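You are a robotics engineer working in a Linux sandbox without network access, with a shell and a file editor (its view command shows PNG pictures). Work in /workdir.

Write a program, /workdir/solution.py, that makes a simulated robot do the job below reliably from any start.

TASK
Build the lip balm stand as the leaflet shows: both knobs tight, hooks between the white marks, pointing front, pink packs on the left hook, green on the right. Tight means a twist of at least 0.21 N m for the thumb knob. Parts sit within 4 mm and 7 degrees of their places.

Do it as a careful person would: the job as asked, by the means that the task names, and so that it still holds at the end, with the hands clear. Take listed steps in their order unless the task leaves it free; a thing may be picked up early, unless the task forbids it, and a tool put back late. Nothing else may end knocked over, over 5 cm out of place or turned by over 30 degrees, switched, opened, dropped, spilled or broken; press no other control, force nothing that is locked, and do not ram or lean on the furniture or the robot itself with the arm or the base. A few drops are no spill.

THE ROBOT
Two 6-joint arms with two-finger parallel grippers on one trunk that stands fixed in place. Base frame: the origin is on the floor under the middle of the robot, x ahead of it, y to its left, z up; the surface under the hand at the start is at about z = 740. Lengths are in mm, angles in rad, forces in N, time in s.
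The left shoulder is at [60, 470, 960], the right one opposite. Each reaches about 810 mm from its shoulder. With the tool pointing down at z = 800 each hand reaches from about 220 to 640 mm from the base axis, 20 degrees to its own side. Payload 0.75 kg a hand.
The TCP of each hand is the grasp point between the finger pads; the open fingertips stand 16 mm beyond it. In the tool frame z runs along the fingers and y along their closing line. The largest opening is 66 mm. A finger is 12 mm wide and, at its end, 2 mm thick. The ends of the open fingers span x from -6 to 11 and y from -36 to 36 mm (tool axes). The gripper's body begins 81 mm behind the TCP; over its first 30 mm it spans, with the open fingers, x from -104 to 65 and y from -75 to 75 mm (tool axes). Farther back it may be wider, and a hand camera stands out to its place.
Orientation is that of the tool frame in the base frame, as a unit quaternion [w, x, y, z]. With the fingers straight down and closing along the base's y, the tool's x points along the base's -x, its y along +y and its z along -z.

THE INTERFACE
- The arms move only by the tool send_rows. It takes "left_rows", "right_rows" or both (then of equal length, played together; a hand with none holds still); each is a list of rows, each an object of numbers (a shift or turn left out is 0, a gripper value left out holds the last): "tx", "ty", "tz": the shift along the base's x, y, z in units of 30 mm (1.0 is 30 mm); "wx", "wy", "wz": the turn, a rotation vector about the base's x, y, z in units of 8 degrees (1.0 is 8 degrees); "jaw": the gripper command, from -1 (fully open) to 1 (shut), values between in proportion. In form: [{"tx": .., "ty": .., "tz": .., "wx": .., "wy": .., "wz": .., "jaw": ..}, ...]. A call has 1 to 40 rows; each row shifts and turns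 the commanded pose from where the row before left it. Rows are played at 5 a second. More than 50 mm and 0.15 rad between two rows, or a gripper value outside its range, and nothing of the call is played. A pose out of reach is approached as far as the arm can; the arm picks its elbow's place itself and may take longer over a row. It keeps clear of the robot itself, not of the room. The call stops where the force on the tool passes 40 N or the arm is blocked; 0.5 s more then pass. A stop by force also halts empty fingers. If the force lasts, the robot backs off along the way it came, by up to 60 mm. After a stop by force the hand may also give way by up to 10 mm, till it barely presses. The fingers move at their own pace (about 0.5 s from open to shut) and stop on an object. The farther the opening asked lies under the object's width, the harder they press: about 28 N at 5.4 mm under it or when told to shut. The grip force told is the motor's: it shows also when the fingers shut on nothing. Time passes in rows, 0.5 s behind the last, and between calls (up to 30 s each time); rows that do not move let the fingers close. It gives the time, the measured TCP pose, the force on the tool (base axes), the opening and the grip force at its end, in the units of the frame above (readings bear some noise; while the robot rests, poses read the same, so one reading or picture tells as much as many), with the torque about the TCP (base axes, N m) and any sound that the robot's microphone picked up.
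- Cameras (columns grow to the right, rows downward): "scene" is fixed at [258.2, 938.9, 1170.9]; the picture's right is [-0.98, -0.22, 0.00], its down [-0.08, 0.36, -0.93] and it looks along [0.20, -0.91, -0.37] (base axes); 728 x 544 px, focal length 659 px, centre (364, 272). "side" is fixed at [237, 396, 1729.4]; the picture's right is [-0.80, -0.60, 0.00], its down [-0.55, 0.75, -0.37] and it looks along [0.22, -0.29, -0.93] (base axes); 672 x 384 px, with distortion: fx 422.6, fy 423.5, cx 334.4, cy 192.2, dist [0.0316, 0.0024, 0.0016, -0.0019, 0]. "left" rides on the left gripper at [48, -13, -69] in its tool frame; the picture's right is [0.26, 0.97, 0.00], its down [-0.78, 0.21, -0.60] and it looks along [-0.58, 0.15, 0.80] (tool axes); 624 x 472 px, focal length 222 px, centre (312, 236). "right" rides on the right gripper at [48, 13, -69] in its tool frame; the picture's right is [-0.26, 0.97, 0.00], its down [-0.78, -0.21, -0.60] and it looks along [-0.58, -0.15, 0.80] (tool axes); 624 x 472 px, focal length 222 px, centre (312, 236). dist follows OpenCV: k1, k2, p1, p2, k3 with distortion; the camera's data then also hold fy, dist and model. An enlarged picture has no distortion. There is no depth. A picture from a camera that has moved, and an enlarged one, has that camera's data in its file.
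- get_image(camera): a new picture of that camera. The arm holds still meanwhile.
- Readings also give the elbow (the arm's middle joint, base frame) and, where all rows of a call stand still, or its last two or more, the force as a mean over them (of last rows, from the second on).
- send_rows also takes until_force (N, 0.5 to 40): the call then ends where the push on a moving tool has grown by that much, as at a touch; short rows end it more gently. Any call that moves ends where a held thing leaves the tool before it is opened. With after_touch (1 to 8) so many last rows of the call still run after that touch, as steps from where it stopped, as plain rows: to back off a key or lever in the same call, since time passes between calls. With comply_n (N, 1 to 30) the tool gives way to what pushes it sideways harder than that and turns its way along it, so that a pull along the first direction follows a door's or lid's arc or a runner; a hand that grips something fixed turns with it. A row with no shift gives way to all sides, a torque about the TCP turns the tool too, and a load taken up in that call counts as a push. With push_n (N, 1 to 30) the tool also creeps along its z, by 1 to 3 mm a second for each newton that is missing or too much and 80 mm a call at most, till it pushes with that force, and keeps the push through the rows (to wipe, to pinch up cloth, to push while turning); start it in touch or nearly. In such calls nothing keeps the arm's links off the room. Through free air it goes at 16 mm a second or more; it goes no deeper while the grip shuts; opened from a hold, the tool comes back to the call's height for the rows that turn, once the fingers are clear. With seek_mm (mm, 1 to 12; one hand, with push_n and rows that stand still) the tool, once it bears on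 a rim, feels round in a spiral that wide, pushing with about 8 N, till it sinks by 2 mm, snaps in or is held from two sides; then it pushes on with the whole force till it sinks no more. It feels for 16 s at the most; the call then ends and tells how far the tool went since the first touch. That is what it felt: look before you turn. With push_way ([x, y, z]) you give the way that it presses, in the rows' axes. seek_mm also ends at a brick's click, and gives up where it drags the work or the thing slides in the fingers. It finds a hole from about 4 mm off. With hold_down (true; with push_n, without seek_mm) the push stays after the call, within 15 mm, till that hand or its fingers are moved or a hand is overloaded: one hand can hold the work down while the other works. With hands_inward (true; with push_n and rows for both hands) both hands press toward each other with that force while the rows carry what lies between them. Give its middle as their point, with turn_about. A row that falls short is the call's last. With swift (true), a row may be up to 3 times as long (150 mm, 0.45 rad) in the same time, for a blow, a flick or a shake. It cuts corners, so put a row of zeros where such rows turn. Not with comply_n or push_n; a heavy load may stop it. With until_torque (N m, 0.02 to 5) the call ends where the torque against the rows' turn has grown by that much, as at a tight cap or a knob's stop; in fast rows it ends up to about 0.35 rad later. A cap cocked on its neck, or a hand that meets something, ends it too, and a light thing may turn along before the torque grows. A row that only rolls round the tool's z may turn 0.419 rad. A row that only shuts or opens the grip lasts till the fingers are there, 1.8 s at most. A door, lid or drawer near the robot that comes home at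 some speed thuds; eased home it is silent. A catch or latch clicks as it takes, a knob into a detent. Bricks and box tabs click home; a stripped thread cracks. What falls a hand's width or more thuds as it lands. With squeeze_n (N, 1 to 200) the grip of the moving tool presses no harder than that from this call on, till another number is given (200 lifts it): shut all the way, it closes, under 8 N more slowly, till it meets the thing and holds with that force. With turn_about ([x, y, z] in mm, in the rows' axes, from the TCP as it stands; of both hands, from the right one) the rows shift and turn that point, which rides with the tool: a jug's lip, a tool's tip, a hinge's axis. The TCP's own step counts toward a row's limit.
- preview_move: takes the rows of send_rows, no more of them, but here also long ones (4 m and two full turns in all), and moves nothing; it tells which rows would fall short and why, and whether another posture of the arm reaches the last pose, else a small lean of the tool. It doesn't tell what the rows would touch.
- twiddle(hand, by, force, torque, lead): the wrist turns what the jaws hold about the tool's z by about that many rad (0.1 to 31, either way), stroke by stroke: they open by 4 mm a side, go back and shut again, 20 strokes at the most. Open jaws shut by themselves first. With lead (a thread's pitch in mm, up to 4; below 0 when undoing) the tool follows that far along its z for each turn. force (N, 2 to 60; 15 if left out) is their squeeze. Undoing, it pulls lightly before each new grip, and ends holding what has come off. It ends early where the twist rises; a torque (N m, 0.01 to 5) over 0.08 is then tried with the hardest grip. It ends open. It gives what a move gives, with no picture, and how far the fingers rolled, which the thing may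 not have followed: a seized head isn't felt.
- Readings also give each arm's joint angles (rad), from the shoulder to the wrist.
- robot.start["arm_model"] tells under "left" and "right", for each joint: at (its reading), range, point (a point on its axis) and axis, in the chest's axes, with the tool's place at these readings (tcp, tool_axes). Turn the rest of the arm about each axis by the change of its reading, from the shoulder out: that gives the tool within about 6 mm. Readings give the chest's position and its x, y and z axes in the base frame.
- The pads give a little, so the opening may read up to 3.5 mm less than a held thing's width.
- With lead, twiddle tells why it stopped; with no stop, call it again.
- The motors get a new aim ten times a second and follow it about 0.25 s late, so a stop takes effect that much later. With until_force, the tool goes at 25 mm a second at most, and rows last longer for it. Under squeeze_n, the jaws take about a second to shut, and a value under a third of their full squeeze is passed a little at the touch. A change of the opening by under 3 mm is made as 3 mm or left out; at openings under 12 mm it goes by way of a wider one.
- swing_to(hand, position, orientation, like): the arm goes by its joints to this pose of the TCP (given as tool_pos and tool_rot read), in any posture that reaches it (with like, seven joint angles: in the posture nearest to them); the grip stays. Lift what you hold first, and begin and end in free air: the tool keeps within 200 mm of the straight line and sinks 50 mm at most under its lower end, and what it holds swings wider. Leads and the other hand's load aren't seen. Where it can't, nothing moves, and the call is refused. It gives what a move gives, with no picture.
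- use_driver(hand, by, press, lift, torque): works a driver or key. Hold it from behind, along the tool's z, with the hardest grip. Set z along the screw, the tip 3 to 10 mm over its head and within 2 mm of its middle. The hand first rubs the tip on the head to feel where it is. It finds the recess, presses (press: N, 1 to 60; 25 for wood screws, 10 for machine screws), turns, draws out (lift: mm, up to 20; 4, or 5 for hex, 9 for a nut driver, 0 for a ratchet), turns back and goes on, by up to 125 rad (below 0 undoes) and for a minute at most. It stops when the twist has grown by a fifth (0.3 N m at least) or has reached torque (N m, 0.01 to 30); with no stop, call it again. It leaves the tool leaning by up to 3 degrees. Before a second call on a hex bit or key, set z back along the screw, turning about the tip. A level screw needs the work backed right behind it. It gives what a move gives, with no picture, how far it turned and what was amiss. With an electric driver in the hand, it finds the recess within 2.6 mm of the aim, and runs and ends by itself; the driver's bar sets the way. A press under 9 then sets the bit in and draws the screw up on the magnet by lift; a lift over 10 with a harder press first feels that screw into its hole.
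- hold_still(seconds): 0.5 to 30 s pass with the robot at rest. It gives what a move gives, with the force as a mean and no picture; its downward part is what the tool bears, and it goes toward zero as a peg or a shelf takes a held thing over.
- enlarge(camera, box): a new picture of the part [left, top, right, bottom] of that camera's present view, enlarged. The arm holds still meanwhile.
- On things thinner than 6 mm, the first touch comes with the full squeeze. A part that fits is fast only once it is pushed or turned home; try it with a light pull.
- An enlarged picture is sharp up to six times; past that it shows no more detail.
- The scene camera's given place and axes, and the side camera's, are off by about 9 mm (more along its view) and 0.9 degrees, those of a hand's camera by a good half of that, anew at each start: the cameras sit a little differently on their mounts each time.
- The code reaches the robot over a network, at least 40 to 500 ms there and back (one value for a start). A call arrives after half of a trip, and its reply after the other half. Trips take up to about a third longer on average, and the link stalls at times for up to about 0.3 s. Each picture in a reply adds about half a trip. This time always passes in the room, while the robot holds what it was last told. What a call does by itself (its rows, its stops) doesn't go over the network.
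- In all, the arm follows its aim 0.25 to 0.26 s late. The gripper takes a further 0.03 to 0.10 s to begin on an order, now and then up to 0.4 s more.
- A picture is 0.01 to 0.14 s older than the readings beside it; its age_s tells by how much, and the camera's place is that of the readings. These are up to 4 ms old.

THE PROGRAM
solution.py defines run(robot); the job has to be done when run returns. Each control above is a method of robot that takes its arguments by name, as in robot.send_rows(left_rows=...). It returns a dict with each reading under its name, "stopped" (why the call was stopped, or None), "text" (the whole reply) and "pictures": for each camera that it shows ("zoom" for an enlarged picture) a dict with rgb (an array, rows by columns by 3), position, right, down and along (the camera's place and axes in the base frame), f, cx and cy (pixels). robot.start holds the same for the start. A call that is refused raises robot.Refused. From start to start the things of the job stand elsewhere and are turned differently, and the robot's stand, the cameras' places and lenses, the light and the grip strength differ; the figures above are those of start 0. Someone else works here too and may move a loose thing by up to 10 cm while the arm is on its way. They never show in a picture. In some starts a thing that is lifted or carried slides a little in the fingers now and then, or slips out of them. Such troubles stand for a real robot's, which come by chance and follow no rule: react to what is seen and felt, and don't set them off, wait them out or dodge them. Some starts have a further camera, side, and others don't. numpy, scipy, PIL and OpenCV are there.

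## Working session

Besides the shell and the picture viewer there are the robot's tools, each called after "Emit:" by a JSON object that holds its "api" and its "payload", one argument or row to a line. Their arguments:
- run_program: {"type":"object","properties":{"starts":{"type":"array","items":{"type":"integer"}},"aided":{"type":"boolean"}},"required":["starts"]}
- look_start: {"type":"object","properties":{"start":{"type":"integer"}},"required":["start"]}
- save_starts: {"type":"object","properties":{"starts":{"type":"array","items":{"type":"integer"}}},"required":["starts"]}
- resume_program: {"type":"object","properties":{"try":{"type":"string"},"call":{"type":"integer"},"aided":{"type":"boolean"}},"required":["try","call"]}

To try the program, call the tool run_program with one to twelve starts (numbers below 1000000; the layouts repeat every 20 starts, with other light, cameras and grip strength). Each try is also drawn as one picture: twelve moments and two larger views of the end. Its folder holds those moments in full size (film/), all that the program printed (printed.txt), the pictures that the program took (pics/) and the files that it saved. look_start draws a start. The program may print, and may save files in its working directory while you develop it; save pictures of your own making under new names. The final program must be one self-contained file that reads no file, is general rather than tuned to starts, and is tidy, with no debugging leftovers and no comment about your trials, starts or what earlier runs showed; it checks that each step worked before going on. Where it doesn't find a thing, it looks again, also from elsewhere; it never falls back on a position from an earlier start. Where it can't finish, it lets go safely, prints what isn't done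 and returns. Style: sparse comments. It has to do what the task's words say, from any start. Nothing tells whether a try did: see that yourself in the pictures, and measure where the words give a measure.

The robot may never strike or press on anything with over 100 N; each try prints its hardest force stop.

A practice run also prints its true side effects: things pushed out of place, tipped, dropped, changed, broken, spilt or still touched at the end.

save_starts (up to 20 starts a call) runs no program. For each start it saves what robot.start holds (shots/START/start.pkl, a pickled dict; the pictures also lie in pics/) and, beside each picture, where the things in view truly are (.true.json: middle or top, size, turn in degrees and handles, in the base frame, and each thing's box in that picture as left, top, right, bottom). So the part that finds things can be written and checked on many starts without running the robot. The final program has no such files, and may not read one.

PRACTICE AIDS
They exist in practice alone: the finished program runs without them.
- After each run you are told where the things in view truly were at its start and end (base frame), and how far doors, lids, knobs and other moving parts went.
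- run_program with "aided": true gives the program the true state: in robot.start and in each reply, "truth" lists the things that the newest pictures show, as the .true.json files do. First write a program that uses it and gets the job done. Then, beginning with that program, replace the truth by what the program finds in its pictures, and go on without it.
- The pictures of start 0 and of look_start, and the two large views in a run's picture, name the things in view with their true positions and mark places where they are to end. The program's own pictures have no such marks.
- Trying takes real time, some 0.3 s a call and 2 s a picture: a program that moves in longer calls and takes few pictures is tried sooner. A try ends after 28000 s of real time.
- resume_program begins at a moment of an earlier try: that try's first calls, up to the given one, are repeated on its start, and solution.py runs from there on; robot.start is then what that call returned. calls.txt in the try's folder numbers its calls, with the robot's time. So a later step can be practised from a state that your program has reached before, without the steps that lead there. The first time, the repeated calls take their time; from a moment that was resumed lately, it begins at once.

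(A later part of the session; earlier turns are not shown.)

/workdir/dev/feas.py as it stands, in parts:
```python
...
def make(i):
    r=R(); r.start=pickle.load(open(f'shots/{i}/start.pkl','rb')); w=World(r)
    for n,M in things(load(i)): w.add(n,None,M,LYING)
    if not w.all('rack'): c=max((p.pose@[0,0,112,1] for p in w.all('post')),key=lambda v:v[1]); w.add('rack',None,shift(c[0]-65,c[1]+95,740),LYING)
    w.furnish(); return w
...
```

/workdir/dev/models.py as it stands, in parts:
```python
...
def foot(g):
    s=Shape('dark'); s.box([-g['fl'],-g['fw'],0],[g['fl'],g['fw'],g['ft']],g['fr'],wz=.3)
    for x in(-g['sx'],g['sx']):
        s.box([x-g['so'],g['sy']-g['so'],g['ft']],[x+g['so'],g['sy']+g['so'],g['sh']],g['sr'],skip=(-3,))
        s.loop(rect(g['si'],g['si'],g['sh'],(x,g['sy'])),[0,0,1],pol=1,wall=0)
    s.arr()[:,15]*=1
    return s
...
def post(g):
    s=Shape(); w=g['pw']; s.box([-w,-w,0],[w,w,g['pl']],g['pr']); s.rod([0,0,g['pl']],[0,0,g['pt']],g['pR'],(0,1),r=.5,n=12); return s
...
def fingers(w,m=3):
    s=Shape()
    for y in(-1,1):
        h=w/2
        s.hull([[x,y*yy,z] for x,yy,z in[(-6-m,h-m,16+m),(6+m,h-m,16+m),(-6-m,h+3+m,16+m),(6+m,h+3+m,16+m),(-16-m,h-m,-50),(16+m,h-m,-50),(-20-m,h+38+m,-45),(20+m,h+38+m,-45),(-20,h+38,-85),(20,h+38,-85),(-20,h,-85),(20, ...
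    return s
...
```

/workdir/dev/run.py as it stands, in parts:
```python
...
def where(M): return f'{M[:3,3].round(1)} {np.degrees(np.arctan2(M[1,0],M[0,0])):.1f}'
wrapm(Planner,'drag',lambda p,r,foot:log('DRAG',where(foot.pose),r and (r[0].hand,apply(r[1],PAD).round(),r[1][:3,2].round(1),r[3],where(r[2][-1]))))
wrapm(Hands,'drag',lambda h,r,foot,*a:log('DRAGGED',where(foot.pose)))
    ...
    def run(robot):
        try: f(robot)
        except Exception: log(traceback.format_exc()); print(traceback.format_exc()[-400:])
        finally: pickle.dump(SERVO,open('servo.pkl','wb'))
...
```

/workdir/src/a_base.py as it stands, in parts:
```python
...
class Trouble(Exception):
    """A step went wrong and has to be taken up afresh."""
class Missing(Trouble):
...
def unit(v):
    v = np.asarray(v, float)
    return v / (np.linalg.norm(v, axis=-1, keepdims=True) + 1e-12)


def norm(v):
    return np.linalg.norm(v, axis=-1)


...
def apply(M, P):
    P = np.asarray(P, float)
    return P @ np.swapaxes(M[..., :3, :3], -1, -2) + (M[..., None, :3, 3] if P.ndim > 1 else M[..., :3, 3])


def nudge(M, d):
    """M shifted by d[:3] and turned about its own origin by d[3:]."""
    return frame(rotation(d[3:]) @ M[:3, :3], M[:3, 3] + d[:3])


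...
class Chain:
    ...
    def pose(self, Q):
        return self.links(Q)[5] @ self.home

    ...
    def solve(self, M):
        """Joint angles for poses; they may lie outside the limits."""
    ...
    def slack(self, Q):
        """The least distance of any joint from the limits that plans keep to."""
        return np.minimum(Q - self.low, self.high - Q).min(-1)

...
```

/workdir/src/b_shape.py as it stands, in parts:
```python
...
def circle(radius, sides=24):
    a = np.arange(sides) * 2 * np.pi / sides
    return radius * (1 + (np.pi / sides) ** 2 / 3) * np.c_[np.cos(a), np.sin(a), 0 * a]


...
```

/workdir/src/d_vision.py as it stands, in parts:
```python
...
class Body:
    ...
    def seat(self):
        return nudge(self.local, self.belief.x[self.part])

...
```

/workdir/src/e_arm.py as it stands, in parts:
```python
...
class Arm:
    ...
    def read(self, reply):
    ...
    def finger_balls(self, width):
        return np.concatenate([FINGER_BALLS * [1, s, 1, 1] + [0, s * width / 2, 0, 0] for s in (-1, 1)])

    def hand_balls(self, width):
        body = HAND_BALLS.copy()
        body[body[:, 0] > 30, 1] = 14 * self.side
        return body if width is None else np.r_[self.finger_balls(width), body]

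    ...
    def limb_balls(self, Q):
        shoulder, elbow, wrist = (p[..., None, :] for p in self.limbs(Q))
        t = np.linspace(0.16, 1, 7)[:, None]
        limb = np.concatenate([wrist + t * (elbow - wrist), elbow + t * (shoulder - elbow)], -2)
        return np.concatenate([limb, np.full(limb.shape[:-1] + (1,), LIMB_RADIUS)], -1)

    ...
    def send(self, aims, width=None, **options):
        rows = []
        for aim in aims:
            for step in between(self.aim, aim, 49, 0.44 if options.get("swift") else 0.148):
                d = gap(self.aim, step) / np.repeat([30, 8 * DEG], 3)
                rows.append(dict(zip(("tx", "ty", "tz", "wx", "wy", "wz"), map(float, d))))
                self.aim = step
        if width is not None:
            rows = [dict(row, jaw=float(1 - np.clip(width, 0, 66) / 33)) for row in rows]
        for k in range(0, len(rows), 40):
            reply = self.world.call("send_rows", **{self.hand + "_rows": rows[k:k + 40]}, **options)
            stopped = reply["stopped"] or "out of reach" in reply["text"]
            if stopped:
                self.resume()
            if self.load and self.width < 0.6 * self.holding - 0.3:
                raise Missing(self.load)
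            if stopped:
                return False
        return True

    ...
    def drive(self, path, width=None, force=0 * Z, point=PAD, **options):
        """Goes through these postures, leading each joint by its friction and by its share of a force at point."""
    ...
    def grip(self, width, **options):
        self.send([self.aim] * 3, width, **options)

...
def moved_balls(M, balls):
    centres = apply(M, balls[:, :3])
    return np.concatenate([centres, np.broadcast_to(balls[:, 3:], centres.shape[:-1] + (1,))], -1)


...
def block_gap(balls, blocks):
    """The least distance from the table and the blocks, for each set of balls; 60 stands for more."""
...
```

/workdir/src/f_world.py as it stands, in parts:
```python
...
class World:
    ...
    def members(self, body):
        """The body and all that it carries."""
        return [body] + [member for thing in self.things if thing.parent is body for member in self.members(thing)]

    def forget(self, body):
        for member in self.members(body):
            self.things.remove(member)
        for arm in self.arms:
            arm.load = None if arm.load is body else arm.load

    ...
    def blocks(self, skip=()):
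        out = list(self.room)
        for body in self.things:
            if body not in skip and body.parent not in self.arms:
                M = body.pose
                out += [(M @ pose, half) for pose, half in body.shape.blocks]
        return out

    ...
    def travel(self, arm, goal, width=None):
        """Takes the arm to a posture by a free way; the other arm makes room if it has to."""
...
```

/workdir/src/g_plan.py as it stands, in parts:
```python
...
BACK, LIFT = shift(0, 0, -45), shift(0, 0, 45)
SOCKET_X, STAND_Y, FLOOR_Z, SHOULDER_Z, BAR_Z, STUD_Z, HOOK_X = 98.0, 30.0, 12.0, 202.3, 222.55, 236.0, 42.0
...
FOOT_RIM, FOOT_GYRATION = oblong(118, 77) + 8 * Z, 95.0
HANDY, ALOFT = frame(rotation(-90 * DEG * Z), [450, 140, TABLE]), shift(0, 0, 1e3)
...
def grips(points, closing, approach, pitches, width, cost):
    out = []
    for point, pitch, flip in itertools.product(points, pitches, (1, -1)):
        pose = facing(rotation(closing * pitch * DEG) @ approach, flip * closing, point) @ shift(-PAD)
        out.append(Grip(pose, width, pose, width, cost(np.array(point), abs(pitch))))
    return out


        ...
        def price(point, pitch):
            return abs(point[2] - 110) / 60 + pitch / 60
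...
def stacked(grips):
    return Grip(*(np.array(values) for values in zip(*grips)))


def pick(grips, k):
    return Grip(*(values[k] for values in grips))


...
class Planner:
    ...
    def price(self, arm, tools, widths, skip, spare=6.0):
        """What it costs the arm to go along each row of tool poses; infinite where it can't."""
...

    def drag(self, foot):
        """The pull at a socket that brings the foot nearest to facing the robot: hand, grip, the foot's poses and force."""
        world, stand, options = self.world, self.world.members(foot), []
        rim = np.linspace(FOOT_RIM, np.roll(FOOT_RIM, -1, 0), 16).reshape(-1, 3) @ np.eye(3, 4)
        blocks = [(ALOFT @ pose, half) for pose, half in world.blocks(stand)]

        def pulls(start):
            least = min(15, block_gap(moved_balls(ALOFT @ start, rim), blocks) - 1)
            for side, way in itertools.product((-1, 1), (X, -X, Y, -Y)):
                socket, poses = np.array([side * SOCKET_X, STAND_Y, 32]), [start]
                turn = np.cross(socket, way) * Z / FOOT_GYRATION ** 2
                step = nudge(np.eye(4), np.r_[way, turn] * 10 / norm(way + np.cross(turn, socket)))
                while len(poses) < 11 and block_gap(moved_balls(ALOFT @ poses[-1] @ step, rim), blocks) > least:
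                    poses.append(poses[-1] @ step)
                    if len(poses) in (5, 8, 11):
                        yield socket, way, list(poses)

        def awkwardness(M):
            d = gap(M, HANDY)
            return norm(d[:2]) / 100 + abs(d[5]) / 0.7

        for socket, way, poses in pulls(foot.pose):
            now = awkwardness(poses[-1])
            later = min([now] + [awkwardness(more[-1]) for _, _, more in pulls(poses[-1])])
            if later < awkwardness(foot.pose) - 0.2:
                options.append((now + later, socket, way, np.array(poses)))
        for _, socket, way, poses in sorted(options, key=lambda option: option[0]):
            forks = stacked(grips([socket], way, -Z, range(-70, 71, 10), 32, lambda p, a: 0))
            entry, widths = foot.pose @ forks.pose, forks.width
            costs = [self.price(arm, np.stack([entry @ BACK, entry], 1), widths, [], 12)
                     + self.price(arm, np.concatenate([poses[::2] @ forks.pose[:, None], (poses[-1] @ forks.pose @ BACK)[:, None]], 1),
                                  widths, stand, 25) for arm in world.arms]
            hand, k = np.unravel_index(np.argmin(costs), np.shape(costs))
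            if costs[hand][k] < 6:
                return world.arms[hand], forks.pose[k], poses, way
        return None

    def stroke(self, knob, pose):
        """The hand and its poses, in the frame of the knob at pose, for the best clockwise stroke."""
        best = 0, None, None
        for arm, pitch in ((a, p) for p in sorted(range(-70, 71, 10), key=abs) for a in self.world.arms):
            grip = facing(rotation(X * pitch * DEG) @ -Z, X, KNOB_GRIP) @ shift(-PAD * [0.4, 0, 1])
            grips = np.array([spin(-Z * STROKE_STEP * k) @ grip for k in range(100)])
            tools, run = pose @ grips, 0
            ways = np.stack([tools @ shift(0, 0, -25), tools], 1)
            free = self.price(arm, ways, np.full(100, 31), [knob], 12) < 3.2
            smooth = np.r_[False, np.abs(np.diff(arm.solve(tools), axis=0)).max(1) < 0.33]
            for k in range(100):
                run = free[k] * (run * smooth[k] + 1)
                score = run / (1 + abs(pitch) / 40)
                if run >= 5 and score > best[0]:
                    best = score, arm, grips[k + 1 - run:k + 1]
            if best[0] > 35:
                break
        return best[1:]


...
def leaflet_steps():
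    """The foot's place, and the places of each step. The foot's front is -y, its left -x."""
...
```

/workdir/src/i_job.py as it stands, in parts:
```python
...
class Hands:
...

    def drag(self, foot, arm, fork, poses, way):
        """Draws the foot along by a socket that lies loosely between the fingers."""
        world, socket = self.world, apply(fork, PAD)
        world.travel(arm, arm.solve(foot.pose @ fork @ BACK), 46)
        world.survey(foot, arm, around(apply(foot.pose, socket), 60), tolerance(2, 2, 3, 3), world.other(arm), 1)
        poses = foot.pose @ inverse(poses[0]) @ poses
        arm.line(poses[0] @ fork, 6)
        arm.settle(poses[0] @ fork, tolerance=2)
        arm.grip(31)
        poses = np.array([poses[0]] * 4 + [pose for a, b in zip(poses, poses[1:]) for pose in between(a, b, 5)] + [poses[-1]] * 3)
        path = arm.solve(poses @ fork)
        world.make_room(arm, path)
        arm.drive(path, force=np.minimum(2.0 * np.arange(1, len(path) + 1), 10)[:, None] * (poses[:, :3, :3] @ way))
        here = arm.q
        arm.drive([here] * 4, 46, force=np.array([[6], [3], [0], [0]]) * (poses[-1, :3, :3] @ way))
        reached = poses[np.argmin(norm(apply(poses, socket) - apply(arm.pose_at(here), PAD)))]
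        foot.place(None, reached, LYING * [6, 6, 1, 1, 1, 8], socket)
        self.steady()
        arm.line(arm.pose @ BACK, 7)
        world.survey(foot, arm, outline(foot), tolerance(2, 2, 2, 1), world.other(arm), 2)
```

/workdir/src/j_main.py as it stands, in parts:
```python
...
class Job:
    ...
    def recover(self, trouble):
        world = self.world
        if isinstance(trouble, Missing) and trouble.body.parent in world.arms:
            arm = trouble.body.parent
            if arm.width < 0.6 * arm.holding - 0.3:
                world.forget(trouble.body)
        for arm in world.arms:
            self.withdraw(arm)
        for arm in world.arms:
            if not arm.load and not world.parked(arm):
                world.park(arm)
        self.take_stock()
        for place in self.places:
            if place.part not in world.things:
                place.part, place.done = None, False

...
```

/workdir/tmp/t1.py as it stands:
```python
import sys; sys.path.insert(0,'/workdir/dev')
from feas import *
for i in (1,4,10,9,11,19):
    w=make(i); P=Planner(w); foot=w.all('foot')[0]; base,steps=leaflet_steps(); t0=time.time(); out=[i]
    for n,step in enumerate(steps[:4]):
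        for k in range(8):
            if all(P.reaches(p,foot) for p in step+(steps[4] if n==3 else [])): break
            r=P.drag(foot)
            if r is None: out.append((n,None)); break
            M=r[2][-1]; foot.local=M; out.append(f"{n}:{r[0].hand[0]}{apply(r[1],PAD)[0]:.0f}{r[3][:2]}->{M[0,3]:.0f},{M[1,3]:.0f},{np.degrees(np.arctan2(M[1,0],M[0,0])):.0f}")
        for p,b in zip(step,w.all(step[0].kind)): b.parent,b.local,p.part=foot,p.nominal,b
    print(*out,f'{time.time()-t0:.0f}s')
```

```bash
cd /workdir; cat > tmp/t2.py <<'E'
import sys; sys.path.insert(0,'/workdir/dev')
from feas import *
w=make(4); P=Planner(w); foot=w.all('foot')[0]; base,steps=leaflet_steps()
for step in steps[:3]:
    for p,b in zip(step,w.all(step[0].kind)): b.parent,b.local,p.part=foot,p.nominal,b
arm=w.arms[0]
for z in (32,60):
  forks=stacked(grips([[98,30,z]],Y,-Z,range(20,91,10),32,lambda p,a:0)); e=foot.pose@forks.pose; Q=arm.solve(e)
  for M,q in zip(e,Q):
    b=arm.hand_balls(None); g=[block_gap(moved_balls(M,b[k:k+1]),w.blocks()) for k in range(len(b))]
    print(z,M[:3,2].round(1),M[2,0].round(1),arm.chain.slack(q).round(2),block_gap(moved_balls(M,arm.finger_balls(44)),w.blocks()).round(),np.min(g).round(),b[np.argmin(g)][:3],block_gap(arm.limb_balls(q)[:-2],w.blocks()).round())
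E
python tmp/t2.py
```

```text
32 [ 0.  -0.3 -0.9] 0.3 0.46 9.0 -8.0 [ 57. -14. -83.] 36.0
32 [ 0.  -0.3 -0.9] -0.3 0.47 9.0 -26.0 [ -48.    0. -125.] 31.0
32 [ 0.  -0.5 -0.9] 0.5 0.47 9.0 -14.0 [ 57. -14. -83.] 60.0
32 [ 0.  -0.5 -0.9] -0.5 0.47 9.0 -29.0 [ -74.   -6. -124.] 57.0
32 [ 0.1 -0.6 -0.8] 0.6 0.54 9.0 -7.0 [ 57. -14. -83.] 60.0
32 [ 0.1 -0.6 -0.8] -0.6 0.54 9.0 -29.0 [ -94.   -6. -115.] 60.0
32 [ 0.1 -0.8 -0.6] 0.8 0.48 9.0 10.0 [ 57. -14. -83.] 44.0
32 [ 0.1 -0.8 -0.6] -0.8 0.49 9.0 -1.0 [ -94.    6. -115.] 51.0
32 [ 0.1 -0.9 -0.5] 0.9 0.4 9.0 -16.0 [ -94.   -6. -115.] 10.0
32 [ 0.1 -0.9 -0.5] -0.9 0.42 9.0 -1.0 [   0.    0. -200.] 16.0
32 [ 0.1 -0.9 -0.3] 0.9 0.31 9.0 -43.0 [ -94.   -6. -115.] -24.0
32 [ 0.1 -0.9 -0.3] -0.9 0.33 9.0 -20.0 [   0.    0. -200.] -18.0
32 [ 0.1 -1.  -0.2] 1.0 0.2 9.0 -69.0 [ -94.   -6. -115.] -32.0
32 [ 0.1 -1.  -0.2] -1.0 0.22 9.0 -38.0 [   0.    0. -200.] -35.0
32 [ 0.1 -1.  -0. ] 1.0 0.09 3.0 -92.0 [ -94.   -6. -115.] -42.0
32 [ 0.1 -1.  -0. ] -1.0 0.11 6.0 -42.0 [   0.    0. -200.] -42.0
60 [ 0.  -0.3 -0.9] 0.3 0.53 12.0 -8.0 [ 57. -14. -83.] 47.0
60 [ 0.  -0.3 -0.9] -0.3 0.53 11.0 -24.0 [ -74.   -6. -124.] 43.0
60 [ 0.  -0.5 -0.9] 0.5 0.52 11.0 -14.0 [ 57. -14. -83.] 60.0
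60 [ 0.  -0.5 -0.9] -0.5 0.52 11.0 -31.0 [ -74.   -6. -124.] 60.0
60 [ 0.1 -0.6 -0.8] 0.6 0.57 11.0 -7.0 [ 57. -14. -83.] 60.0
60 [ 0.1 -0.6 -0.8] -0.6 0.57 11.0 -30.0 [ -94.   -6. -115.] 60.0
60 [ 0.1 -0.8 -0.6] 0.8 0.56 11.0 10.0 [ 57. -14. -83.] 60.0
60 [ 0.1 -0.8 -0.6] -0.8 0.57 11.0 -5.0 [ -94.    6. -115.] 60.0
60 [ 0.1 -0.9 -0.5] 0.9 0.48 11.0 5.0 [   0.    0. -200.] 33.0
60 [ 0.1 -0.9 -0.5] -0.9 0.5 11.0 11.0 [   0.    0. -200.] 40.0
60 [ 0.1 -0.9 -0.3] 0.9 0.39 12.0 -16.0 [   0.    0. -200.] -1.0
60 [ 0.1 -0.9 -0.3] -0.9 0.39 11.0 -15.0 [   0.    0. -200.] 5.0
60 [ 0.1 -1.  -0.2] 1.0 0.28 12.0 -41.0 [ -94.   -6. -115.] -35.0
60 [ 0.1 -1.  -0.2] -1.0 0.3 12.0 -31.0 [   0.    0. -200.] -29.0
60 [ 0.1 -1.  -0. ] 1.0 0.17 12.0 -64.0 [ -94.   -6. -115.] -34.0
60 [ 0.1 -1.  -0. ] -1.0 0.2 12.0 -42.0 [   0.    0. -200.] -31.0
```

```bash
cd /workdir; python - <<'E'
g='src/g_plan.py'; s=open(g).read()
a=s.index('    def drag(self'); b=s.index('    def stroke(')
s=s[:a]+'''    def drag(self, foot):
        """The pull at a socket or post that brings the foot nearest to facing the robot: hand, fork, the foot's poses and the way."""
        world, stand, options = self.world, self.world.members(foot), []
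        rim = np.linspace(FOOT_RIM, np.roll(FOOT_RIM, -1, 0), 16).reshape(-1, 3) @ np.eye(3, 4)
        blocks = [(ALOFT @ pose, half) for pose, half in world.blocks(stand)]

        def room(M):
            return block_gap(moved_balls(ALOFT @ M, rim), blocks)

        def awkwardness(M):
            d = gap(M, HANDY)
            return np.hypot(norm(d[:2]) / 100, d[5] / 0.8)

        least, now = min(15, room(foot.pose) - 1), awkwardness(foot.pose)
        for side, way in itertools.product((-1, 1), unit(circle(1, 16))):
            pin, poses = np.array([side * SOCKET_X, STAND_Y, 32]), [foot.pose]
            pin[2] += 30 * any(post.seat[0, 3] * side > 0 for post in stand if post.kind == "post")
            turn = np.cross(pin, way) * Z / FOOT_GYRATION ** 2
            step = nudge(np.eye(4), np.r_[way, turn] * 10 / norm(way + np.cross(turn, pin)))
            while len(poses) < 11 and room(poses[-1] @ step) > least:
                poses.append(poses[-1] @ step)
                if len(poses) in (5, 7, 9, 11) and awkwardness(poses[-1]) < now - 0.1:
                    options.append((awkwardness(poses[-1]), pin, way, np.array(poses)))
        for _, pin, way, poses in sorted(options, key=lambda option: option[0]):
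            forks = stacked(grips([pin], way, -Z, range(-80, 81, 10), 30 if pin[2] > 48 else 40, lambda p, a: 0))
            along = np.concatenate([poses[::2] @ forks.pose[:, None], (poses[-1] @ forks.pose @ BACK)[:, None]], 1)
            costs = [self.price(arm, np.stack([along[:, 0] @ BACK, along[:, 0]], 1), forks.width, [], 12)
                     + self.price(arm, along, forks.width, stand, 25) for arm in world.arms]
            hand, k = np.unravel_index(np.argmin(costs), np.shape(costs))
            if costs[hand][k] < 3.5:
                return world.arms[hand], pick(forks, k), poses, way
        return None

'''+s[b:]
open(g,'w').write(s)
j='src/i_job.py'; s=open(j).read()
s=s.replace('''    def drag(self, foot, arm, fork, poses, way):
        """Draws the foot along by a socket that lies loosely between the fingers."""
        world, socket = self.world, apply(fork, PAD)
        world.travel(arm, arm.solve(foot.pose @ fork @ BACK), 46)''','''    def drag(self, foot, arm, grip, poses, way):
        """Draws the foot along by a socket or post that lies loosely between the fingers."""
        world, fork, socket = self.world, grip.pose, apply(grip.pose, PAD)
        world.travel(arm, arm.solve(foot.pose @ fork @ BACK), grip.width + 12)''').replace('arm.grip(31)','arm.grip(grip.width)').replace('arm.drive([here] * 4, 46,','arm.drive([here] * 4, grip.width + 12,')
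open(j,'w').write(s)
s=open('dev/run.py').read().replace("apply(r[1],PAD).round(),r[1][:3,2].round(1)","apply(r[1].pose,PAD).round(),r[1].pose[:3,2].round(1)"); open('dev/run.py','w').write(s)
s=open('tmp/t1.py').read().replace("apply(r[1],PAD)","apply(r[1].pose,PAD)"); open('tmp/t1.py','w').write(s)
E
export OMP_NUM_THREADS=1; python tmp/t1.py
```

```text
1 1s
4 3:l98[0.38 0.92]->455,175,123 1s
10 3:l98[0.92 0.38]->535,108,97 3:l98[0.71 0.71]->469,142,120 1s
9 1s
11 1s
19 1s
```

Emit:
{"api": "run_program", "payload": {
  "starts": [0,4,7,12],
  "aided": true
}}

```text
start 0: the program ran to its end; ended at 165 s after 87 calls; force stops 0; side effects: wj crossbar is still touched; picture: runs/023_start0/film.png
truly, at the start (base frame, mm): stand foot middle [512.0, 185.0, 764.0], turned 170.0 degrees; square post middle [547.0, 328.0, 748.0], turned -93.0 degrees; square post middle [543.0, 402.0, 748.0], turned -101.0 degrees; cross bar middle [342.0, 163.0, 750.0], turned -91.0 degrees; display hook middle [572.0, -56.0, 787.0], turned -83.0 degrees; lip balm pack middle [375.0, -80.0, 801.0], turned -83.0 degrees; lip balm pack middle [449.0, -156.0, 801.0], turned -83.0 degrees; display hook middle [582.0, -140.0, 787.0], turned -83.0 degrees; lip balm pack middle [385.0, -163.0, 801.0], turned -83.0 degrees; lip balm pack middle [439.0, -72.0, 801.0], turned -83.0 degrees; thumb knob middle [313.0, 332.0, 750.0], turned 64.0 degrees; thumb knob middle [355.0, 405.0, 750.0], turned 56.0 degrees; lotion pump middle [398.0, 484.0, 815.0], turned 0.0 degrees; lotion pump middle [473.0, 484.0, 815.0], turned 0.0 degrees; lotion pump middle [548.0, 484.0, 815.0], turned 0.0 degrees; pump rack middle [473.0, 490.0, 785.0], turned -90.0 degrees
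truly, at the end (base frame, mm): stand foot middle [512.0, 185.0, 764.0], turned 170.0 degrees; square post middle [604.0, 138.0, 864.0], turned -100.0 degrees; square post middle [411.0, 171.0, 864.0], turned 170.0 degrees; cross bar middle [507.0, 155.0, 953.0], turned 171.0 degrees; display hook middle [572.0, -56.0, 787.0], turned -83.0 degrees; lip balm pack middle [375.0, -80.0, 801.0], turned -83.0 degrees; lip balm pack middle [449.0, -156.0, 801.0], turned -83.0 degrees; display hook middle [582.0, -140.0, 787.0], turned -83.0 degrees; lip balm pack middle [385.0, -163.0, 801.0], turned -83.0 degrees; lip balm pack middle [439.0, -72.0, 801.0], turned -83.0 degrees; thumb knob middle [313.0, 332.0, 750.0], turned 64.0 degrees; thumb knob middle [355.0, 405.0, 750.0], turned 56.0 degrees; stand leaflet middle [777.0, 250.0, 873.0], turned -90.0 degrees; parts block middle [501.0, -107.0, 768.0], turned -83.0 degrees; lotion pump middle [473.0, 484.0, 815.0], turned 0.0 degrees; lotion pump middle [548.0, 484.0, 815.0], turned 0.0 degrees
^^^^^
  File "/workdir/src/j_main.py", line 56, in mount
    skill(part, place, seat)
    ~~~~~^^^^^^^^^^^^^^^^^^^
  File "/workdir/src/i_job.py", line 145, in set_bar
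    self.steady()
    ~~~~~~~~~~~^^
  File "/workdir/src/i_job.py", line 217, in steady
    if body.parent and body.parent.kind == "foot":
                       ^^^^^^^^^^^^^^^^
AttributeError: 'Arm' object has no attribute 'kind'

start 4: the program ran to its end; ended at 185 s after 116 calls; force stops 0; side effects: wj crossbar is still touched; picture: runs/023_start4/film.png
truly, at the start (base frame, mm): stand foot middle [510.0, 170.0, 764.0], turned 95.0 degrees; square post middle [520.0, 315.0, 748.0], turned -90.0 degrees; square post middle [491.0, 412.0, 748.0], turned -88.0 degrees; cross bar middle [323.0, 33.0, 750.0], turned -100.0 degrees; display hook middle [634.0, -105.0, 787.0], turned -112.0 degrees; lip balm pack middle [449.0, -32.0, 801.0], turned -112.0 degrees; lip balm pack middle [478.0, -134.0, 801.0], turned -112.0 degrees; display hook middle [603.0, -183.0, 787.0], turned -112.0 degrees; lip balm pack middle [418.0, -110.0, 801.0], turned -112.0 degrees; lip balm pack middle [510.0, -56.0, 801.0], turned -112.0 degrees; thumb knob middle [315.0, 268.0, 750.0], turned 70.0 degrees; thumb knob middle [325.0, 346.0, 750.0], turned 85.0 degrees; parts block middle [547.0, -116.0, 768.0], turned -112.0 degrees
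truly, at the end (base frame, mm): stand foot middle [510.0, 170.0, 764.0], turned 95.0 degrees; square post middle [489.0, 69.0, 864.0], turned -175.0 degrees; square post middle [473.0, 265.0, 864.0], turned -85.0 degrees; cross bar middle [482.0, 167.0, 952.0], turned -85.0 degrees; display hook middle [634.0, -105.0, 787.0], turned -112.0 degrees; lip balm pack middle [449.0, -32.0, 801.0], turned -112.0 degrees; lip balm pack middle [478.0, -134.0, 801.0], turned -112.0 degrees; display hook middle [603.0, -183.0, 787.0], turned -112.0 degrees; lip balm pack middle [418.0, -110.0, 801.0], turned -112.0 degrees; lip balm pack middle [510.0, -56.0, 801.0], turned -112.0 degrees; thumb knob middle [315.0, 268.0, 750.0], turned 70.0 degrees; thumb knob middle [325.0, 346.0, 750.0], turned 85.0 degrees; stand leaflet middle [761.0, 257.0, 873.0], turned -92.0 degrees; lotion pump middle [473.0, 484.0, 815.0], turned 0.0 degrees; lotion pump middle [548.0, 484.0, 815.0], turned 0.0 degrees; lotion pump middle [398.0, 484.0, 815.0], turned 0.0 degrees
Trying again: the bar isn't where it should be
^^^^^
  File "/workdir/src/j_main.py", line 56, in mount
    skill(part, place, seat)
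    ~~~~~^^^^^^^^^^^^^^^^^^^
  File "/workdir/src/i_job.py", line 145, in set_bar
    self.steady()
    ~~~~~~~~~~~^^
  File "/workdir/src/i_job.py", line 217, in steady
    if body.parent and body.parent.kind == "foot":
                       ^^^^^^^^^^^^^^^^
AttributeError: 'Arm' object has no attribute 'kind'

start 7: the program ran to its end; ended at 204 s after 112 calls; force stops 0; side effects: wj crossbar is still touched; picture: runs/023_start7/film.png
truly, at the start (base frame, mm): stand foot middle [548.0, 169.0, 764.0], turned -92.0 degrees; square post middle [520.0, 315.0, 748.0], turned -90.0 degrees; square post middle [495.0, 390.0, 748.0], turned -96.0 degrees; cross bar middle [350.0, 153.0, 750.0], turned -58.0 degrees; display hook middle [556.0, -22.0, 787.0], turned -94.0 degrees; lip balm pack middle [358.0, -10.0, 801.0], turned -94.0 degrees; lip balm pack middle [418.0, -98.0, 801.0], turned -94.0 degrees; display hook middle [551.0, -106.0, 787.0], turned -94.0 degrees; lip balm pack middle [353.0, -94.0, 801.0], turned -94.0 degrees; lip balm pack middle [423.0, -14.0, 801.0], turned -94.0 degrees; thumb knob middle [337.0, 292.0, 750.0], turned 111.0 degrees; thumb knob middle [317.0, 417.0, 750.0], turned 104.0 degrees; lotion pump middle [398.0, 484.0, 815.0], turned 0.0 degrees; lotion pump middle [473.0, 484.0, 815.0], turned 0.0 degrees; lotion pump middle [548.0, 484.0, 815.0], turned 0.0 degrees; pump rack middle [473.0, 490.0, 785.0], turned -90.0 degrees
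truly, at the end (base frame, mm): stand foot middle [548.0, 169.0, 764.0], turned -92.0 degrees; square post middle [582.0, 264.0, 864.0], turned -92.0 degrees; square post middle [575.0, 69.0, 864.0], turned -92.0 degrees; cross bar middle [579.0, 166.0, 952.0], turned -92.0 degrees; display hook middle [556.0, -22.0, 787.0], turned -94.0 degrees; lip balm pack middle [358.0, -10.0, 801.0], turned -94.0 degrees; lip balm pack middle [418.0, -98.0, 801.0], turned -94.0 degrees; display hook middle [551.0, -106.0, 787.0], turned -94.0 degrees; lip balm pack middle [353.0, -94.0, 801.0], turned -94.0 degrees; lip balm pack middle [423.0, -14.0, 801.0], turned -94.0 degrees; thumb knob middle [337.0, 292.0, 750.0], turned 111.0 degrees; thumb knob middle [317.0, 417.0, 750.0], turned 104.0 degrees; stand leaflet middle [754.0, 202.0, 873.0], turned -87.0 degrees; parts block middle [477.0, -60.0, 768.0], turned -94.0 degrees; lotion pump middle [548.0, 484.0, 815.0], turned 0.0 degrees; lotion pump middle [473.0, 484.0, 815.0], turned 0.0 degrees
^^^^^
  File "/workdir/src/j_main.py", line 56, in mount
    skill(part, place, seat)
    ~~~~~^^^^^^^^^^^^^^^^^^^
  File "/workdir/src/i_job.py", line 145, in set_bar
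    self.steady()
    ~~~~~~~~~~~^^
  File "/workdir/src/i_job.py", line 217, in steady
    if body.parent and body.parent.kind == "foot":
                       ^^^^^^^^^^^^^^^^
AttributeError: 'Arm' object has no attribute 'kind'

start 12: the program ran to its end; ended at 200 s after 110 calls; force stops 0; side effects: wj crossbar is still touched; picture: runs/023_start12/film.png
truly, at the start (base frame, mm): stand foot middle [489.0, -2.0, 764.0], turned -97.0 degrees; square post middle [544.0, 166.0, 748.0], turned -98.0 degrees; square post middle [495.0, 253.0, 748.0], turned -93.0 degrees; cross bar middle [372.0, 13.0, 750.0], turned -90.0 degrees; display hook middle [532.0, -207.0, 787.0], turned -85.0 degrees; lip balm pack middle [334.0, -224.0, 801.0], turned -85.0 degrees; lip balm pack middle [406.0, -302.0, 801.0], turned -85.0 degrees; display hook middle [539.0, -291.0, 787.0], turned -85.0 degrees; lip balm pack middle [341.0, -308.0, 801.0], turned -85.0 degrees; lip balm pack middle [398.0, -219.0, 801.0], turned -85.0 degrees; thumb knob middle [308.0, 173.0, 750.0], turned 162.0 degrees; thumb knob middle [335.0, 277.0, 750.0], turned -90.0 degrees; parts block middle [459.0, -256.0, 768.0], turned -85.0 degrees; lotion pump middle [398.0, 334.0, 815.0], turned 0.0 degrees; lotion pump middle [473.0, 334.0, 815.0], turned 0.0 degrees; lotion pump middle [548.0, 334.0, 815.0], turned 0.0 degrees
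truly, at the end (base frame, mm): stand foot middle [489.0, -2.0, 764.0], turned -97.0 degrees; square post middle [507.0, -103.0, 864.0], turned 83.0 degrees; square post middle [531.0, 92.0, 864.0], turned -97.0 degrees; cross bar middle [519.0, -6.0, 952.0], turned -97.0 degrees; display hook middle [532.0, -207.0, 787.0], turned -85.0 degrees; lip balm pack middle [334.0, -224.0, 801.0], turned -85.0 degrees; lip balm pack middle [406.0, -302.0, 801.0], turned -85.0 degrees; display hook middle [539.0, -291.0, 787.0], turned -85.0 degrees; lip balm pack middle [341.0, -308.0, 801.0], turned -85.0 degrees; lip balm pack middle [398.0, -219.0, 801.0], turned -85.0 degrees; thumb knob middle [308.0, 173.0, 750.0], turned 162.0 degrees; thumb knob middle [335.0, 277.0, 750.0], turned -90.0 degrees; lotion pump middle [398.0, 334.0, 815.0], turned 0.0 degrees; parts block middle [459.0, -256.0, 768.0], turned -85.0 degrees; lotion pump middle [473.0, 334.0, 815.0], turned 0.0 degrees; stand leaflet middle [771.0, 99.0, 873.0], turned -91.0 degrees
^^^^^
  File "/workdir/src/j_main.py", line 56, in mount
    skill(part, place, seat)
    ~~~~~^^^^^^^^^^^^^^^^^^^
  File "/workdir/src/i_job.py", line 145, in set_bar
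    self.steady()
    ~~~~~~~~~~~^^
  File "/workdir/src/i_job.py", line 217, in steady
    if body.parent and body.parent.kind == "foot":
                       ^^^^^^^^^^^^^^^^
AttributeError: 'Arm' object has no attribute 'kind'
```

```bash
cd /workdir; sed -i 's/if body.parent and body.parent.kind == "foot":/if body.parent in self.world.all("foot"):/' src/i_job.py; cat > dev/lg.sh <<'E'
#!/bin/bash
# lg.sh RUN [exclude] [width]: notable lines
grep -v "fingera\|grip .* 36\|grip .* 64" /workdir/runs/$1*/log.txt | awk '!/pic.* q0.[5-9].* z[0-3]\./' | grep -v "${2:-zzzz}" | cut -c1-${3:-170}
E
cat > dev/ev.sh <<'E'
#!/bin/bash
# ev.sh RUN [pattern]: events of all starts
for d in /workdir/runs/$1*; do echo "== ${d##*/} $(tail -1 $d/log.txt | cut -d']' -f1)]"; grep -h "${2:-TROUBLE\|STOP\|SOUND\|TRUTH\|DRAG\|sink False\|Error\|REPLACED\|ADDED}" $d/log.txt | cut -c1-${3:-190} | head -${4:-12}; done
E
chmod +x dev/ev.sh; dev/ev.sh 023; dev/ev.sh 023 "MISFIT\|plan"; dev/lg.sh 023_start4 "settle\|travel\|survey\|  at" | grep -B12 -A8 TROUBLE
```

```text
== 023_start0 ]
AttributeError: 'Arm' object has no attribute 'kind'
== 023_start12 ]
AttributeError: 'Arm' object has no attribute 'kind'
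== 023_start4 ]
[81 t136 c12] STOP send_rows stopped in row 8 (left hand): the held thing left the tool; the commanded pose is now the measured one 
[81 t136 c12] TROUBLE the bar isn't where it should be | send < drive < line < fetch < mount < advance < advance
[87 t142 c12] TRUTH moved cross bar [322.0, 34.0, 750.0] -100.0 0 [217.0, 20.0, 20.0]
[87 t142 c12] TRUTH moved pump rack [473.0, 490.0, 785.0] -90.0 0 [64.0, 230.0, 90.0]
[87 t142 c12] ADDED bar
AttributeError: 'Arm' object has no attribute 'kind'
== 023_start7 ]
[45 t78 c7]  sink False [-0.7 -0.1 40.9 | 0.2 -0.3 -0.2]
AttributeError: 'Arm' object has no attribute 'kind'
== 023_start0 ]
[11 t7 c6] plan post 2.0 left at[  0.   0. 100.] z[0. 1. 0.] y[-1.  0.  0.]
[26 t36 c7] plan post 1.0 left at[  0.   1. 100.] z[0. 1. 0.] y[-1.  0.  0.]
[40 t65 c9] MISFIT left post [0.0 -0.1 -0.4 | -0.0 -0.0 0.2]
[40 t65 c10] plan post 4.7 left at[  0.  -3. 100.] z[-0.2  0.9 -0.3] y[-1.  -0.2  0. ]
[49 t90 c12] plan post 0.6 left at[  0.  -3. 100.] z[ 0.   1.  -0.3] y[-1.  0.  0.]
[65 t120 c13] MISFIT right post [-0.0 -0.1 0.7 | -0.4 -0.0 -0.1]
[65 t120 c14] plan bar 1.8 left at[ 0.  0. 10.] z[-0.5  0.  -0.9] y[0. 1. 0.]
[75 t146 c15] plan bar 0.5 left at[ 0.  0. 10.] z[-0.5  0.  -0.9] y[0. 1. 0.]
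== 023_start12 ]
[11 t8 c8] plan post 4.0 left at[  0.  -3. 125.] z[-0.2  1.   0. ] y[-1.  -0.2  0. ]
[21 t31 c9] plan post 0.6 left at[  0.  -3. 125.] z[ 0.  1. -0.] y[-1.  0.  0.]
[39 t60 c10] MISFIT left post [0.0 -0.0 0.1 | 0.0 -0.2 -0.1]
[39 t60 c12] plan post 6.3 left at[ 0.  0. 45.] z[0. 1. 0.] y[1. 0. 0.] -> at[  0.   0. 125.] z[ 0. -1.  0.] y[1. 0. 0.] H[ 330.  -11. 1001.]
[70 t121 c14] plan post 0.7 right at[  0.  -0. 126.] z[ 0. -1.  0.] y[1. 0. 0.]
[88 t155 c15] MISFIT right post [0.0 0.1 0.2 | 0.2 0.1 0.6]
[88 t155 c15] plan bar 3.7 right at[30.  0. 10.] z[-0.7  0.  -0.7] y[ 0. -1.  0.]
[98 t176 c16] plan bar 0.8 right at[30.  0. 10.] z[-0.7  0.  -0.7] y[ 0. -1.  0.]
== 023_start4 ]
[11 t8 c6] plan post 1.9 left at[  0.   0. 100.] z[0. 1. 0.] y[-1.  0.  0.]
[25 t36 c7] plan post 0.8 left at[  0.   0. 100.] z[ 0.  1. -0.] y[-1.  0.  0.]
[42 t63 c8] MISFIT left post [-0.1 -0.1 0.3 | -0.1 -0.2 0.5]
[42 t63 c9] plan post 4.4 left at[  0.  -3. 125.] z[-0.2  0.9 -0.3] y[1.  0.2 0. ]
[53 t82 c9] plan post 0.5 left at[  0.  -3. 125.] z[ 0.   1.  -0.3] y[1. 0. 0.]
[67 t109 c11] MISFIT right post [0.0 0.0 1.9 | 0.2 0.1 0.4]
[67 t109 c11] plan bar 1.2 left at[ 0.  0. 10.] z[ 0.  0. -1.] y[ 0. -1.  0.]
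[90 t142 c12] plan bar 1.2 left at[ 0.  0. 10.] z[ 0.  0. -1.] y[ 0. -1.  0.]
[104 t164 c13] plan bar 0.5 left at[ 1.  0. 11.] z[-0.  0. -1.] y[ 0. -1.  0.]
== 023_start7 ]
[11 t8 c5] plan post 4.0 left at[  0.  -3. 125.] z[-0.2  0.9 -0.3] y[-1.  -0.2  0. ]
[28 t35 c6] plan post 0.6 left at[  0.  -2. 125.] z[ 0.   1.  -0.3] y[-1.  0.  0.]
[57 t100 c8] MISFIT right post [-0.0 -0.1 -0.1 | 0.1 0.2 0.8]
[57 t100 c9] plan post 2.5 left at[  0.   0. 125.] z[0. 1. 0.] y[1. 0. 0.]
[73 t128 c10] plan post 1.0 left at[  0.   2. 124.] z[ 0.  1. -0.] y[1. 0. 0.]
[87 t150 c11] MISFIT left post [0.1 -0.1 -0.1 | 0.0 0.0 -0.5]
[87 t150 c11] plan bar 3.5 left at[ 0.  0. 10.] z[ 0.7  0.  -0.7] y[ 0. -1.  0.]
[100 t177 c12] plan bar 0.8 left at[ 0.  0. 10.] z[ 0.7  0.  -0.7] y[ 0. -1.  0.]
[42 t63 c9] plan post 4.4 left at[  0.  -3. 125.] z[-0.2  0.9 -0.3] y[1.  0.2 0. ]
[52 t80 c9]  grip left 0 -> 15.5
[53 t82 c9] plan post 0.5 left at[  0.  -3. 125.] z[ 0.   1.  -0.3] y[1. 0. 0.]
[63 t100 c10]  sink True [2.9 -1.1 2.6 | -0.2 -0.6 -0.0]
[64 t101 c10]  grip left 26.5 -> 26.5
[65 t107 c10]  park right
[67 t109 c11] MISFIT right post [0.0 0.0 1.9 | 0.2 0.1 0.4]
[67 t109 c11] CHECKPOINT 2 call 67
[67 t109 c11] PLACE cross bar
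[67 t109 c11] plan bar 1.2 left at[ 0.  0. 10.] z[ 0.  0. -1.] y[ 0. -1.  0.]
[80 t133 c12]  grip left 0 -> 5.6
[81 t136 c12] STOP send_rows stopped in row 8 (left hand): the held thing left the tool; the commanded pose is now the measured one 
[81 t136 c12] TROUBLE the bar isn't where it should be | send < drive < line < fetch < mount < advance < advance
[82 t137 c12]  grip left 20 -> 20.0
[84 t142 c12]  park left
[87 t142 c12] TRUTH moved cross bar [322.0, 34.0, 750.0] -100.0 0 [217.0, 20.0, 20.0]
[87 t142 c12] TRUTH moved pump rack [473.0, 490.0, 785.0] -90.0 0 [64.0, 230.0, 90.0]
[87 t142 c12] ADDED bar
[90 t142 c12] PLACE cross bar
[90 t142 c12] plan bar 1.2 left at[ 0.  0. 10.] z[ 0.  0. -1.] y[ 0. -1.  0.]
[103 t161 c13]  grip left 0 -> 5.6
```

```bash
cd /workdir; python - <<'E'
def sub(f,a,b,n=1):
    s=open(f).read(); assert s.count(a)>=1,(f,a); open(f,'w').write(s.replace(a,b) if n==0 else s.replace(a,b,n))
sub('src/e_arm.py','''            if self.load and self.width < 0.6 * self.holding - 0.3:
                raise Missing(self.load)
''','''            if self.load and ("left the tool" in (reply["stopped"] or "") or self.width < 0.6 * self.holding - 0.3):
                part = self.load
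                self.world.forget(part)
                raise Trouble("the %s has slipped out" % part.kind)
''')
sub('src/j_main.py','''        if isinstance(trouble, Missing) and trouble.body.parent in world.arms:
            arm = trouble.body.parent
            if arm.width < 0.6 * arm.holding - 0.3:
                world.forget(trouble.body)
''','')
E
```

```text
(no output)
```

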